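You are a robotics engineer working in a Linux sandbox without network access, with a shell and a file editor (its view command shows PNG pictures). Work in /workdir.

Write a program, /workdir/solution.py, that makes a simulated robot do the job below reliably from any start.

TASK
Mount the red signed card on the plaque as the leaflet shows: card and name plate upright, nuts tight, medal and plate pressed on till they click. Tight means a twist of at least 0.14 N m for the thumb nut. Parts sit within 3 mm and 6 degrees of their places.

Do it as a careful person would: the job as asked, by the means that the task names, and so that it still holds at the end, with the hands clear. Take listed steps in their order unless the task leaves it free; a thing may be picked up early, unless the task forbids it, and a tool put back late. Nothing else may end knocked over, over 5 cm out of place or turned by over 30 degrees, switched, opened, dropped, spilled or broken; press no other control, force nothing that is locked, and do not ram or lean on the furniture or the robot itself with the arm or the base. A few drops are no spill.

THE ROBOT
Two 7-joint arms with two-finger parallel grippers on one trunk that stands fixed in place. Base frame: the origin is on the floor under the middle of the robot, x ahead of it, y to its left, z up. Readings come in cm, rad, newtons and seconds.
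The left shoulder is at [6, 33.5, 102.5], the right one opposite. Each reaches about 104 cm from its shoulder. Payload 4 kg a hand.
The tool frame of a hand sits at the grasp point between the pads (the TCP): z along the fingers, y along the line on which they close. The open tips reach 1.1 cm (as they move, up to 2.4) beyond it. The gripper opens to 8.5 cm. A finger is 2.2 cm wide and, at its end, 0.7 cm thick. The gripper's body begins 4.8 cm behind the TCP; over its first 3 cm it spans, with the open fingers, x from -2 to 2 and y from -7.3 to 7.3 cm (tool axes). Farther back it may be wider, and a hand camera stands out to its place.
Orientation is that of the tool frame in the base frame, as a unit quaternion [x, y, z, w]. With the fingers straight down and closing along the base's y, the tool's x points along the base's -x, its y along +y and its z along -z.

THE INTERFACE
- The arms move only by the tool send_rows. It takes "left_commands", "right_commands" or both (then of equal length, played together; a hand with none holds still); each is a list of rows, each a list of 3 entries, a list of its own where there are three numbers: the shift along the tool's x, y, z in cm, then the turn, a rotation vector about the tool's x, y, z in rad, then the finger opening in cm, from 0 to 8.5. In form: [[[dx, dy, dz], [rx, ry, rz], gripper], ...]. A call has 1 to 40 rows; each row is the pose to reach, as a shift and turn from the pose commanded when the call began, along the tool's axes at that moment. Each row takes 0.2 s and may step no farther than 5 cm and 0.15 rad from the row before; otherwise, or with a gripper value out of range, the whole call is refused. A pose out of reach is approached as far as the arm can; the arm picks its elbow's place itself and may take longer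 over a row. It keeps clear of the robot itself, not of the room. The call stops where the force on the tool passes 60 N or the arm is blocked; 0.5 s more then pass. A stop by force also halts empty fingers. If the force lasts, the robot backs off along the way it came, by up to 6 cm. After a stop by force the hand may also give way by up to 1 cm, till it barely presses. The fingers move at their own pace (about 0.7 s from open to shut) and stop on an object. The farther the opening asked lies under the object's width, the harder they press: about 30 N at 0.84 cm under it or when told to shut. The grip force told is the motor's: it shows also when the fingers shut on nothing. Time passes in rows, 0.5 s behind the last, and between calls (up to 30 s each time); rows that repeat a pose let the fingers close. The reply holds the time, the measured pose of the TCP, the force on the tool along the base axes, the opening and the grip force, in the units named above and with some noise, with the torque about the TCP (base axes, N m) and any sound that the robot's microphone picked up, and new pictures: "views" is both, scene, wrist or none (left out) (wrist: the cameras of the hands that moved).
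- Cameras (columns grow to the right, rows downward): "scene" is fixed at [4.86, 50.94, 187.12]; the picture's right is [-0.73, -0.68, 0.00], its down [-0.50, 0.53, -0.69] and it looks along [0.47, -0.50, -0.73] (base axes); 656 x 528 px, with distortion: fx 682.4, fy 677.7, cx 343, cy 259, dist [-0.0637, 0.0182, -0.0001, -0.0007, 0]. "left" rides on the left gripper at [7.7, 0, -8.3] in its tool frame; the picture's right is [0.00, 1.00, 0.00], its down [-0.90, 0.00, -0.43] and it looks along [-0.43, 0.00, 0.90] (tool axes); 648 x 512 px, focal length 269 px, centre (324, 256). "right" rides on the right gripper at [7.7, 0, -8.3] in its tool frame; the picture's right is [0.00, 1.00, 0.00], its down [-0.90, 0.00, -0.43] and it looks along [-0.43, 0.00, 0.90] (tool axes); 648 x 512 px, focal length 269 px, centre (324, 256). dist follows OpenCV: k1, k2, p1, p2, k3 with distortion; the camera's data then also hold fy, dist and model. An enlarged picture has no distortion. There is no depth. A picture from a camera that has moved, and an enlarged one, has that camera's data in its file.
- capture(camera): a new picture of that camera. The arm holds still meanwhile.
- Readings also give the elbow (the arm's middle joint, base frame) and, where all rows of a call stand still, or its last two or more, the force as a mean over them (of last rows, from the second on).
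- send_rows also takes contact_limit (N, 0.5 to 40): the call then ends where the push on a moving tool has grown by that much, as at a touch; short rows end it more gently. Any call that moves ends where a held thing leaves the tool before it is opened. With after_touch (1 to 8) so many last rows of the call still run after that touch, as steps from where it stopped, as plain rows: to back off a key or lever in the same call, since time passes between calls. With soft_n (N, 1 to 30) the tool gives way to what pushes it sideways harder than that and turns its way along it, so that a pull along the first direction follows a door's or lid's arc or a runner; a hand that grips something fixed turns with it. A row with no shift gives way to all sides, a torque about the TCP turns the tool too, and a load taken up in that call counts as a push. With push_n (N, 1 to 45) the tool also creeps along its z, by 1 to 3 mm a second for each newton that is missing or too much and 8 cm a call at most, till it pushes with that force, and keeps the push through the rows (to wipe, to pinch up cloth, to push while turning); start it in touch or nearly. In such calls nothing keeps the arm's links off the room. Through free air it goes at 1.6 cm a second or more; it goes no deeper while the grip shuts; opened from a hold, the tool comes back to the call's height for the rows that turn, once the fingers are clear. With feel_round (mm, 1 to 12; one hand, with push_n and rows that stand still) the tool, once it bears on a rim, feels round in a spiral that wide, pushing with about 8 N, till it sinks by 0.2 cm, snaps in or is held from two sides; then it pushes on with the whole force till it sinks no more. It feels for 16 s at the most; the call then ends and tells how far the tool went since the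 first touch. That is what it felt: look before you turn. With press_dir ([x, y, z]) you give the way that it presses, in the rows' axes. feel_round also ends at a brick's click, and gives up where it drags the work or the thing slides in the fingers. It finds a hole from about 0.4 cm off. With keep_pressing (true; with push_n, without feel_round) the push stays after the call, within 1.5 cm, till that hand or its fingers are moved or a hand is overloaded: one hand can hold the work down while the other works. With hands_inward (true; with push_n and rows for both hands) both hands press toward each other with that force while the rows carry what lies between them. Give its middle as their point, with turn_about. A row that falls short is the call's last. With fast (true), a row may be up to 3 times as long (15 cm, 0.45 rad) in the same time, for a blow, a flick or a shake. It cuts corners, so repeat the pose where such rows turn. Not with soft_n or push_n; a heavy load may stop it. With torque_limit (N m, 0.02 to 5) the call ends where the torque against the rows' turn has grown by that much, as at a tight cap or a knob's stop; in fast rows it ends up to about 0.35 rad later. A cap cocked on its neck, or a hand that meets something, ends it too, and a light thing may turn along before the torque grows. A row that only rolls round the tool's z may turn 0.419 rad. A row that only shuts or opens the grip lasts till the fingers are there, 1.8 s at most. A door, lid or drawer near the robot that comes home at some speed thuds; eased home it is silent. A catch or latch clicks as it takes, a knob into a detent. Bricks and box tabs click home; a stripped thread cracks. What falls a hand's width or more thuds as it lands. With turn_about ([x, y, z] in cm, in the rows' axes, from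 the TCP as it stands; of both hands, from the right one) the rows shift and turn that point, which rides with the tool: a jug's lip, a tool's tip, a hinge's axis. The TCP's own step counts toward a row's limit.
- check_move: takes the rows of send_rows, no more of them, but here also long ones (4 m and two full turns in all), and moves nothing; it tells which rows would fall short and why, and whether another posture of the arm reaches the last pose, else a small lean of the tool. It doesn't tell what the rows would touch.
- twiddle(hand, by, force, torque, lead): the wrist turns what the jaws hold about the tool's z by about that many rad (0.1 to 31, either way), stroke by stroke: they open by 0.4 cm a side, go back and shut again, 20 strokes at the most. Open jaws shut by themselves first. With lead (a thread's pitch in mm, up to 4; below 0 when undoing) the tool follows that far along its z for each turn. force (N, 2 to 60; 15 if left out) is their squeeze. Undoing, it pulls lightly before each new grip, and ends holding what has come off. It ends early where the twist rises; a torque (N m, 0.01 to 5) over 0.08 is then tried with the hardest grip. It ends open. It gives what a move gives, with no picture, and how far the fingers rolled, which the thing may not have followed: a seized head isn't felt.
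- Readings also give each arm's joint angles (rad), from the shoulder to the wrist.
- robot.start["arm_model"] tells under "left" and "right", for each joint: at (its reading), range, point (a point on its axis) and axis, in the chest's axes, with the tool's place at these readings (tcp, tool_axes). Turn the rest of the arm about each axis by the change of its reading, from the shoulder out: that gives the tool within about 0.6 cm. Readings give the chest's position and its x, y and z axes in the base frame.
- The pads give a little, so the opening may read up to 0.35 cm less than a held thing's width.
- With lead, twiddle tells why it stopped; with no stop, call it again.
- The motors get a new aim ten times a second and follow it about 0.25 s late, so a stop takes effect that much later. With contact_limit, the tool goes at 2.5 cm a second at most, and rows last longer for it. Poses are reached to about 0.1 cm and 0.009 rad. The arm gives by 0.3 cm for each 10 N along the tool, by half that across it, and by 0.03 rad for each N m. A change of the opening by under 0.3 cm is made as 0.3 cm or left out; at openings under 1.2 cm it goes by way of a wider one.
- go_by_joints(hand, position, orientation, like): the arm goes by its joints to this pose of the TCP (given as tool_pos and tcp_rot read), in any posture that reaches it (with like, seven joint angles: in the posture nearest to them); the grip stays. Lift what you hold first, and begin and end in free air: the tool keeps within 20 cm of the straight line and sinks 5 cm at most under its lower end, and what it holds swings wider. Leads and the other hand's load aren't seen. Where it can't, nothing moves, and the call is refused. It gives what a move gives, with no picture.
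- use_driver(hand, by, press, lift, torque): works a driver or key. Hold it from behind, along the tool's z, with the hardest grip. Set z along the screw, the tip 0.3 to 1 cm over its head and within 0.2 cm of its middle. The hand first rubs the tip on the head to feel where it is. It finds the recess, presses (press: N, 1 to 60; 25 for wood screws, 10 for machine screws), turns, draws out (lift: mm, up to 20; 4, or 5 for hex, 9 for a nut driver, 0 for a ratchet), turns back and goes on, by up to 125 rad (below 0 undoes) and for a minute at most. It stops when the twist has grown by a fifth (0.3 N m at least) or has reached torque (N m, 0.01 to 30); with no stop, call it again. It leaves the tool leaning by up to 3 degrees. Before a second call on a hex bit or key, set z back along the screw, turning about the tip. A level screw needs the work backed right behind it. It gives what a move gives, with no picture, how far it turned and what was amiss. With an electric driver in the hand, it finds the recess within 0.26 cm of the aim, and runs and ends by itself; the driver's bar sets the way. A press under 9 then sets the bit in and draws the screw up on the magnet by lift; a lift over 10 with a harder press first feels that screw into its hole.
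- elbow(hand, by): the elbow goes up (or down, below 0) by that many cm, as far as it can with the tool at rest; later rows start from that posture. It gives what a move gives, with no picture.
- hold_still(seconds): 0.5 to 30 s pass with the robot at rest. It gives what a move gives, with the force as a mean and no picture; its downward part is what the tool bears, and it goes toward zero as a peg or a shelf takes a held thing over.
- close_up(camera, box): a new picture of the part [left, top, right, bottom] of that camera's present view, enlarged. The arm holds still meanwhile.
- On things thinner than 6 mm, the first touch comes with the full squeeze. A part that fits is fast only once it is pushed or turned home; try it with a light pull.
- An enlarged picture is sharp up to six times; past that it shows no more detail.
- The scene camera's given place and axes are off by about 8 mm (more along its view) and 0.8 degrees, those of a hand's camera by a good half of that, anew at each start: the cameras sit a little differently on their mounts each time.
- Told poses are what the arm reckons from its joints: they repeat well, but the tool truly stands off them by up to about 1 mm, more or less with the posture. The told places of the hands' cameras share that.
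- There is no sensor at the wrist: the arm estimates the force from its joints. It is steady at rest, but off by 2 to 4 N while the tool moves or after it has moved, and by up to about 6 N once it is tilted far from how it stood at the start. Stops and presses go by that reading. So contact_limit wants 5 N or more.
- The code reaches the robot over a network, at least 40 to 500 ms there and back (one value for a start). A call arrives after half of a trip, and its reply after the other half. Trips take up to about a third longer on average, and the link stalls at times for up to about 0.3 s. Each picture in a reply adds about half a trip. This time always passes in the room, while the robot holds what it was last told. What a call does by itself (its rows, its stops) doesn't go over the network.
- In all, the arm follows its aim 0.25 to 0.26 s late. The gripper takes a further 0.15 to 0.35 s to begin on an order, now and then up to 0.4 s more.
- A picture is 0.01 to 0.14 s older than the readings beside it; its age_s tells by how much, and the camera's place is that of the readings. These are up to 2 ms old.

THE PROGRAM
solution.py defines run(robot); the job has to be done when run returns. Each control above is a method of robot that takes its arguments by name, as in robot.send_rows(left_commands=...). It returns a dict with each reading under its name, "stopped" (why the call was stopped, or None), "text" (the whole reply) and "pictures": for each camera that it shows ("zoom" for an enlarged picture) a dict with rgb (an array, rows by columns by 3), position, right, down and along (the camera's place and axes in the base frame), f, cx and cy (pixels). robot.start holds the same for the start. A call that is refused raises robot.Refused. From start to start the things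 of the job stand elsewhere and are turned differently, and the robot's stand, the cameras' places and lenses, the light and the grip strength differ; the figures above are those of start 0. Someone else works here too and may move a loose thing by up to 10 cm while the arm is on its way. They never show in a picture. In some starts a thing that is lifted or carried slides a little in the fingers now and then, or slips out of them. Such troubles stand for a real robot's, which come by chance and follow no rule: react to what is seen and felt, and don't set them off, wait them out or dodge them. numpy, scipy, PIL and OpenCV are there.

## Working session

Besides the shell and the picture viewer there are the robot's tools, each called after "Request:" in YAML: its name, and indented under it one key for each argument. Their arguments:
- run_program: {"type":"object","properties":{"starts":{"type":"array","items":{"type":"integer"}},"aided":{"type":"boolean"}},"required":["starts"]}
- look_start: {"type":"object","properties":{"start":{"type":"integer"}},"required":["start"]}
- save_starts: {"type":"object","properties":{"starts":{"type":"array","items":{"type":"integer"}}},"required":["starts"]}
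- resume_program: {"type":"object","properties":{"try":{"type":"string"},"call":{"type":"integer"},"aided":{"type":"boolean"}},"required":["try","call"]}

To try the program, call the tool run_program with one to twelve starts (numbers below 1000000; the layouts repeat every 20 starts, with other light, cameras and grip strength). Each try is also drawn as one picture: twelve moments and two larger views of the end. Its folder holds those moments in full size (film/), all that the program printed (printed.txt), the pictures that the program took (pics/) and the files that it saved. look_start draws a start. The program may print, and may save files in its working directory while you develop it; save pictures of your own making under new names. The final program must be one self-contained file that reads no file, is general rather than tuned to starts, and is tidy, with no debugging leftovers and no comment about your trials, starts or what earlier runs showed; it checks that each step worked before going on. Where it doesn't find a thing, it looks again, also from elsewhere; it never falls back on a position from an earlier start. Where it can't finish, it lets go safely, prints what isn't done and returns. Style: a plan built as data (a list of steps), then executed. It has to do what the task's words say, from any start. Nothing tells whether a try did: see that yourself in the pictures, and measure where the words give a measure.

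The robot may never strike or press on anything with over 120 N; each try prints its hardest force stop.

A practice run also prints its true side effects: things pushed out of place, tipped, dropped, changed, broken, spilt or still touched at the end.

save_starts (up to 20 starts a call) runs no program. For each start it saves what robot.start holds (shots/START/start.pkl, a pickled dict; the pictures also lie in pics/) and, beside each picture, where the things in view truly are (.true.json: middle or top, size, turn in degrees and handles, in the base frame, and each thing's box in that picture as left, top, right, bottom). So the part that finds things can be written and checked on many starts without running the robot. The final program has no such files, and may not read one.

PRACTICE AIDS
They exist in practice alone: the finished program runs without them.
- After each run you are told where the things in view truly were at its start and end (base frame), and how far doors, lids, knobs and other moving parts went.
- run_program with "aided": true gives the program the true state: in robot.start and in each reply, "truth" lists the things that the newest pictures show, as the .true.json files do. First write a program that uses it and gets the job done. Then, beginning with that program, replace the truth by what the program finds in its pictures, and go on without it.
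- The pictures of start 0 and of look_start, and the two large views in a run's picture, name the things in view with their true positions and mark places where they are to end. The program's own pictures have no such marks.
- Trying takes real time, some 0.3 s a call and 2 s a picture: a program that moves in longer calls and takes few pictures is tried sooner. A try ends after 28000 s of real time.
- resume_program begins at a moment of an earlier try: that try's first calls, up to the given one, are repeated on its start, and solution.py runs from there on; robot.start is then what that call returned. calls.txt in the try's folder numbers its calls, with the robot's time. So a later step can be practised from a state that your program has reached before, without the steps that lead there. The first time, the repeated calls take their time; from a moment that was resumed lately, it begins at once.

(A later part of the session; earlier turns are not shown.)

View /workdir/tmp/sc0.png

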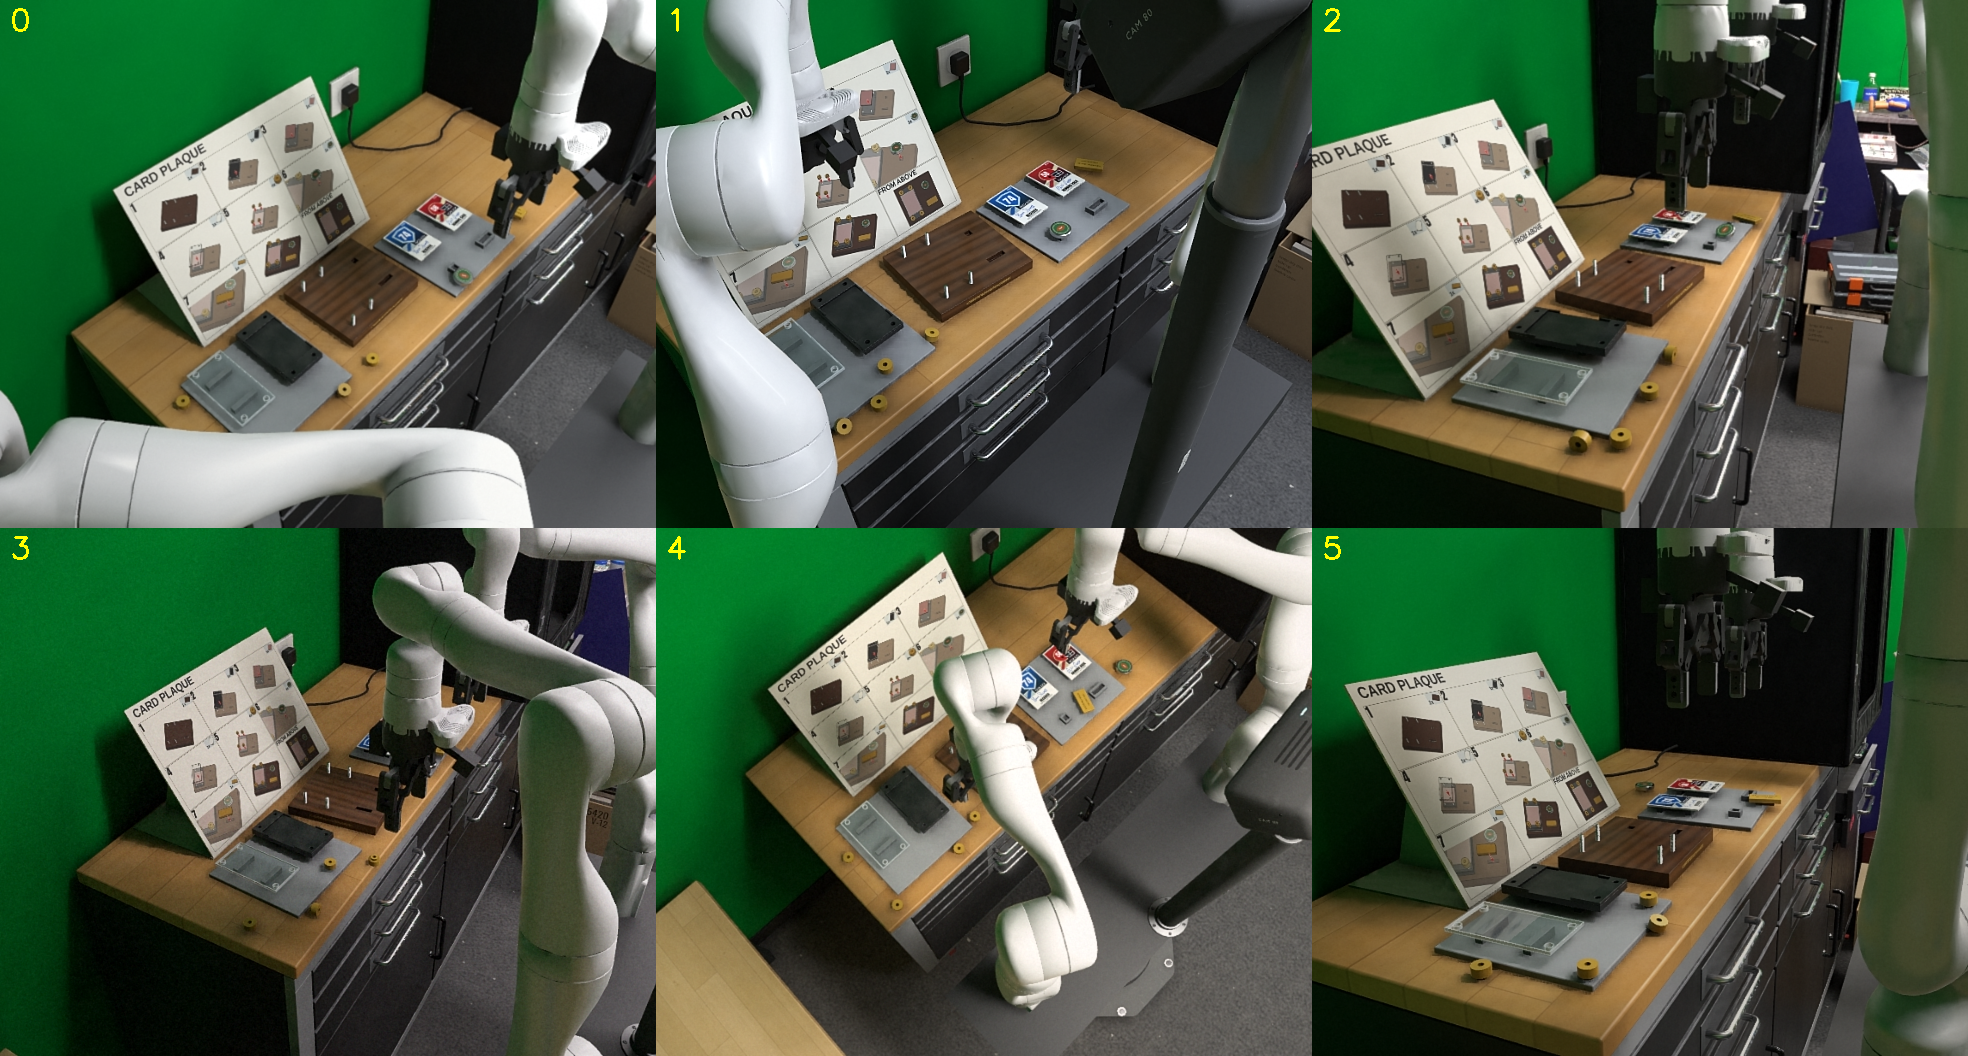

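```bash
cd /workdir; cat > solution.py <<'EOF'
import numpy as np, cv2
def run(robot):
    def z(name, box, cam='scene'):
        r = robot.close_up(camera=cam, box=box)
        p = r['pictures']['zoom']
        print(name, p['rgb'].shape, {k:v for k,v in p.items() if k!='rgb'}, r['clock'])
        cv2.imwrite(name+'.png', p['rgb'][:,:,::-1])
        return r
    r=z('leaf', [105,70,385,350])
    print(r['text'])
    z('l1',[140,160,230,250]); z('l2',[195,130,285,220]); z('l3',[250,90,340,180])
    z('l4',[160,215,250,305]); z('l5',[215,175,305,265]); z('l6',[270,145,360,235])
    z('l7',[175,260,265,350]); z('l8',[235,215,325,305]); z('l9',[290,175,380,265])
    z('plq',[275,230,425,350]); z('rest',[370,180,540,310]); z('rest2',[170,300,370,440])
EOF
```

```text
(no output)
```

Request:
run_program:
  starts: [0]

```text
start 0: the program crashed; ended at 1 s after 1 calls; force stops 0; side effects: none; picture: runs/002_start0/film.png
truly, at the start (base frame, cm): walnut plaque middle [56.6, -8.1, 95.3], turned -89.0 degrees; card bed middle [56.5, 9.8, 95.6], turned -90.0 degrees; signed card middle [56.0, -34.5, 95.1], turned -89.0 degrees; acrylic cover middle [56.5, 20.2, 95.3], turned -90.0 degrees; thumb nut middle [60.6, 26.6, 93.7], turned 81.0 degrees; thumb nut middle [43.5, 26.7, 93.7], turned -90.0 degrees; thumb nut middle [43.6, 8.2, 93.8], turned -44.0 degrees; thumb nut middle [44.1, 0.7, 93.7], turned -173.0 degrees; football medal middle [43.4, -23.2, 94.6], turned -150.0 degrees; name plate middle [47.0, -45.1, 93.7], turned 6.0 degrees; signed card middle [55.7, -24.1, 95.1], turned -89.0 degrees; parts rest middle [51.9, -29.4, 94.0], turned -89.0 degrees
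truly, at the end (base frame, cm): walnut plaque middle [56.6, -8.1, 95.3], turned -89.0 degrees; card bed middle [56.5, 9.8, 95.6], turned -90.0 degrees; signed card middle [56.0, -34.5, 95.1], turned -89.0 degrees; acrylic cover middle [56.5, 20.2, 95.3], turned -90.0 degrees; thumb nut middle [60.6, 26.6, 93.7], turned 81.0 degrees; thumb nut middle [43.5, 26.7, 93.7], turned -90.0 degrees; thumb nut middle [43.6, 8.2, 93.8], turned -44.0 degrees; thumb nut middle [44.1, 0.7, 93.7], turned -173.0 degrees; football medal middle [43.4, -23.2, 94.6], turned -150.0 degrees; name plate middle [47.0, -45.1, 93.7], turned 6.0 degrees; signed card middle [55.7, -24.1, 95.1], turned -89.0 degrees; parts rest middle [51.9, -29.4, 94.0], turned -89.0 degrees
Traceback (most recent call last):
  File "solution.py", line 9, in run
    r=z('leaf', [105,70,385,350])
  File "solution.py", line 6, in z
    print(name, p['rgb'].shape, {k:v for k,v in p.items() if k!='rgb'}, r['clock'])
                                                                        ~^^^^^^^^^
KeyError: 'clock'
```

```bash
cd /workdir; sed -i "s/, r\['clock'\])/)/" solution.py; ls -R runs
```

```text
runs:
002_start0

runs/002_start0:
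calls.txt
film
film.png
pics
printed.txt
solution.py

runs/002_start0/film:
00_0s.png
01_0s.png
02_0s.png
03_0s.png
04_0s.png
05_0s.png
06_1s.png
07_1s.png
08_1s.png
09_1s.png
10_1s.png
11_1s.png

runs/002_start0/pics:
000_left.json
000_left.png
000_right.json
000_right.png
000_scene.json
000_scene.png
001_zoom.json
001_zoom.png
```

Request:
run_program:
  starts: [0]

```text
start 0: the program ran to its end; ended at 6 s after 13 calls; force stops 0; side effects: none; picture: runs/003_start0/film.png
truly, at the start (base frame, cm): walnut plaque middle [56.6, -8.1, 95.3], turned -89.0 degrees; card bed middle [56.5, 9.8, 95.6], turned -90.0 degrees; signed card middle [56.0, -34.5, 95.1], turned -89.0 degrees; acrylic cover middle [56.5, 20.2, 95.3], turned -90.0 degrees; thumb nut middle [60.6, 26.6, 93.7], turned 81.0 degrees; thumb nut middle [43.5, 26.7, 93.7], turned -90.0 degrees; thumb nut middle [43.6, 8.2, 93.8], turned -44.0 degrees; thumb nut middle [44.1, 0.7, 93.7], turned -173.0 degrees; football medal middle [43.4, -23.2, 94.6], turned -150.0 degrees; name plate middle [47.0, -45.1, 93.7], turned 6.0 degrees; signed card middle [55.7, -24.1, 95.1], turned -89.0 degrees; parts rest middle [51.9, -29.4, 94.0], turned -89.0 degrees
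truly, at the end (base frame, cm): walnut plaque middle [56.6, -8.1, 95.3], turned -89.0 degrees; card bed middle [56.5, 9.8, 95.6], turned -90.0 degrees; signed card middle [56.0, -34.5, 95.1], turned -89.0 degrees; acrylic cover middle [56.5, 20.2, 95.3], turned -90.0 degrees; thumb nut middle [60.6, 26.6, 93.7], turned 81.0 degrees; thumb nut middle [43.5, 26.7, 93.7], turned -90.0 degrees; thumb nut middle [43.6, 8.2, 93.8], turned -44.0 degrees; thumb nut middle [44.1, 0.7, 93.7], turned -173.0 degrees; football medal middle [43.4, -23.2, 94.6], turned -150.0 degrees; name plate middle [47.0, -45.1, 93.7], turned 6.0 degrees; signed card middle [55.7, -24.1, 95.1], turned -89.0 degrees; parts rest middle [51.9, -29.4, 94.0], turned -89.0 degrees
': array([  4.86,  50.94, 187.12]), 'right': array([-0.7303, -0.6832,  0.    ]), 'down': array([-0.4955,  0.5297, -0.6884]), 'along': array([ 0.4703, -0.5028, -0.7253]), 'f': 3936.6, 'cx': 606.1, 'cy': 986.4, 'age_s': 0.062}
l4 (527, 656, 3) {'position': array([  4.86,  50.94, 187.12]), 'right': array([-0.7303, -0.6832,  0.    ]), 'down': array([-0.4955,  0.5297, -0.6884]), 'along': array([ 0.4703, -0.5028, -0.7253]), 'f': 3955.3, 'cx': 1130.2, 'cy': 257.6, 'age_s': 0.11}
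l5 (527, 656, 3) {'position': array([  4.86,  50.94, 187.12]), 'right': array([-0.7303, -0.6832,  0.    ]), 'down': array([-0.4955,  0.5297, -0.6884]), 'along': array([ 0.4703, -0.5028, -0.7253]), 'f': 3959.1, 'cx': 810.4, 'cy': 492.2, 'age_s': 0.082}
l6 (527, 656, 3) {'position': array([  4.86,  50.94, 187.12]), 'right': array([-0.7303, -0.6832,  0.    ]), 'down': array([-0.4955,  0.5297, -0.6884]), 'along': array([ 0.4703, -0.5028, -0.7253]), 'f': 3959.1, 'cx': 490.7, 'cy': 667.5, 'age_s': 0.046}
l7 (527, 656, 3) {'position': array([  4.86,  50.94, 187.12]), 'right': array([-0.7303, -0.6832,  0.    ]), 'down': array([-0.4955,  0.5297, -0.6884]), 'along': array([ 0.4703, -0.5028, -0.7253]), 'f': 3955.3, 'cx': 1043.2, 'cy': -6.1, 'age_s': 0.095}
l8 (527, 656, 3) {'position': array([  4.86,  50.94, 187.12]), 'right': array([-0.7303, -0.6832,  0.    ]), 'down': array([-0.4955,  0.5297, -0.6884]), 'along': array([ 0.4703, -0.5028, -0.7253]), 'f': 3966.6, 'cx': 694.7, 'cy': 257.8, 'age_s': 0.096}
l9 (527, 656, 3) {'position': array([  4.86,  50.94, 187.12]), 'right': array([-0.7303, -0.6832,  0.    ]), 'down': array([-0.4955,  0.5297, -0.6884]), 'along': array([ 0.4703, -0.5028, -0.7253]), 'f': 3966.6, 'cx': 374.5, 'cy': 492.1, 'age_s': 0.051}
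plq (527, 656, 3) {'position': array([  4.86,  50.94, 187.12]), 'right': array([-0.7303, -0.6832,  0.    ]), 'down': array([-0.4955,  0.5297, -0.6884]), 'along': array([ 0.4703, -0.5028, -0.7253]), 'f': 2971.4, 'cx': 297.3, 'cy': 127.3, 'age_s': 0.099}
rest (527, 656, 3) {'position': array([  4.86,  50.94, 187.12]), 'right': array([-0.7303, -0.6832,  0.    ]), 'down': array([-0.4955,  0.5297, -0.6884]), 'along': array([ 0.4703, -0.5028, -0.7253]), 'f': 2613.8, 'cx': -103.6, 'cy': 317.9, 'age_s': 0.07}
rest2 (527, 656, 3) {'position': array([  4.86,  50.94, 187.12]), 'right': array([-0.7303, -0.6832,  0.    ]), 'down': array([-0.4955,  0.5297, -0.6884]), 'along': array([ 0.4703, -0.5028, -0.7253]), 'f': 2220.8, 'cx': 567.4, 'cy': -102.6, 'age_s': 0.109}
```

```bash
cd /workdir; ls . runs/003_start0; cd runs/003_start0; python3 -c "
import cv2,numpy as np
import os
d='.' if os.path.exists('l1.png') else '/workdir'
L=[cv2.imread(f'{d}/l{i}.png') for i in range(1,10)]
cv2.imwrite('/workdir/tmp/leaf.png',np.vstack([np.hstack(L[i:i+3]) for i in (0,3,6)]))
L=[cv2.imread(f'{d}/{i}.png') for i in ('leaf','plq','rest','rest2')]
L=[cv2.resize(x,(656,527)) for x in L]
cv2.imwrite('/workdir/tmp/parts.png',np.vstack([np.hstack(L[i:i+2]) for i in (0,2)]))
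"; head -c 1500 printed.txt
```

```text
.:
pics
runs
shots
solution.py
start0
tmp

runs/003_start0:
calls.txt
film
film.png
l1.png
l2.png
l3.png
l4.png
l5.png
l6.png
l7.png
l8.png
l9.png
leaf.png
pics
plq.png
printed.txt
rest.png
rest2.png
solution.py
leaf (527, 656, 3) {'position': array([  4.86,  50.94, 187.12]), 'right': array([-0.7303, -0.6832,  0.    ]), 'down': array([-0.4955,  0.5297, -0.6884]), 'along': array([ 0.4703, -0.5028, -0.7253]), 'f': 1263.3, 'cx': 511.5, 'cy': 356.3, 'age_s': 0.098}
1.85 times; it has an f, cx and cy of its own
l1 (527, 656, 3) {'position': array([  4.86,  50.94, 187.12]), 'right': array([-0.7303, -0.6832,  0.    ]), 'down': array([-0.4955,  0.5297, -0.6884]), 'along': array([ 0.4703, -0.5028, -0.7253]), 'f': 3944.1, 'cx': 1245.2, 'cy': 579.7, 'age_s': 0.079}
l2 (527, 656, 3) {'position': array([  4.86,  50.94, 187.12]), 'right': array([-0.7303, -0.6832,  0.    ]), 'down': array([-0.4955,  0.5297, -0.6884]), 'along': array([ 0.4703, -0.5028, -0.7253]), 'f': 3944.1, 'cx': 925.1, 'cy': 754.3, 'age_s': 0.107}
l3 (527, 656, 3) {'position': array([  4.86,  50.94, 187.12]), 'right': array([-0.7303, -0.6832,  0.    ]), 'down': array([-0.4955,  0.5297, -0.6884]), 'along': array([ 0.4703, -0.5028, -0.7253]), 'f': 3936.6, 'cx': 606.1, 'cy': 986.4, 'age_s': 0.062}
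l4 (527, 656, 3) {'position': array([  4.86,  50.94, 187.12]), 'right': array([-0.7303, -0.6832,  0.    ]), 'down': array([-0.4955,  0.5297, -0.6884]), 'along': array([ 0.4703, -0.5028, -0.7253]), 'f': 3955.3, 'cx': 1130.2, 'cy': 257.6, 'age_s': 0.11}
l5 (527, 656, 3) {'position': array([  4.86,  50.94, 187.12]), 'right': array([-0.7303, -0.6832,  0.    ]), 'down': array([-0.4955,  0.5297, -0.6884]), 'along': array([ 0.4703, -0.5028, -0.72
```

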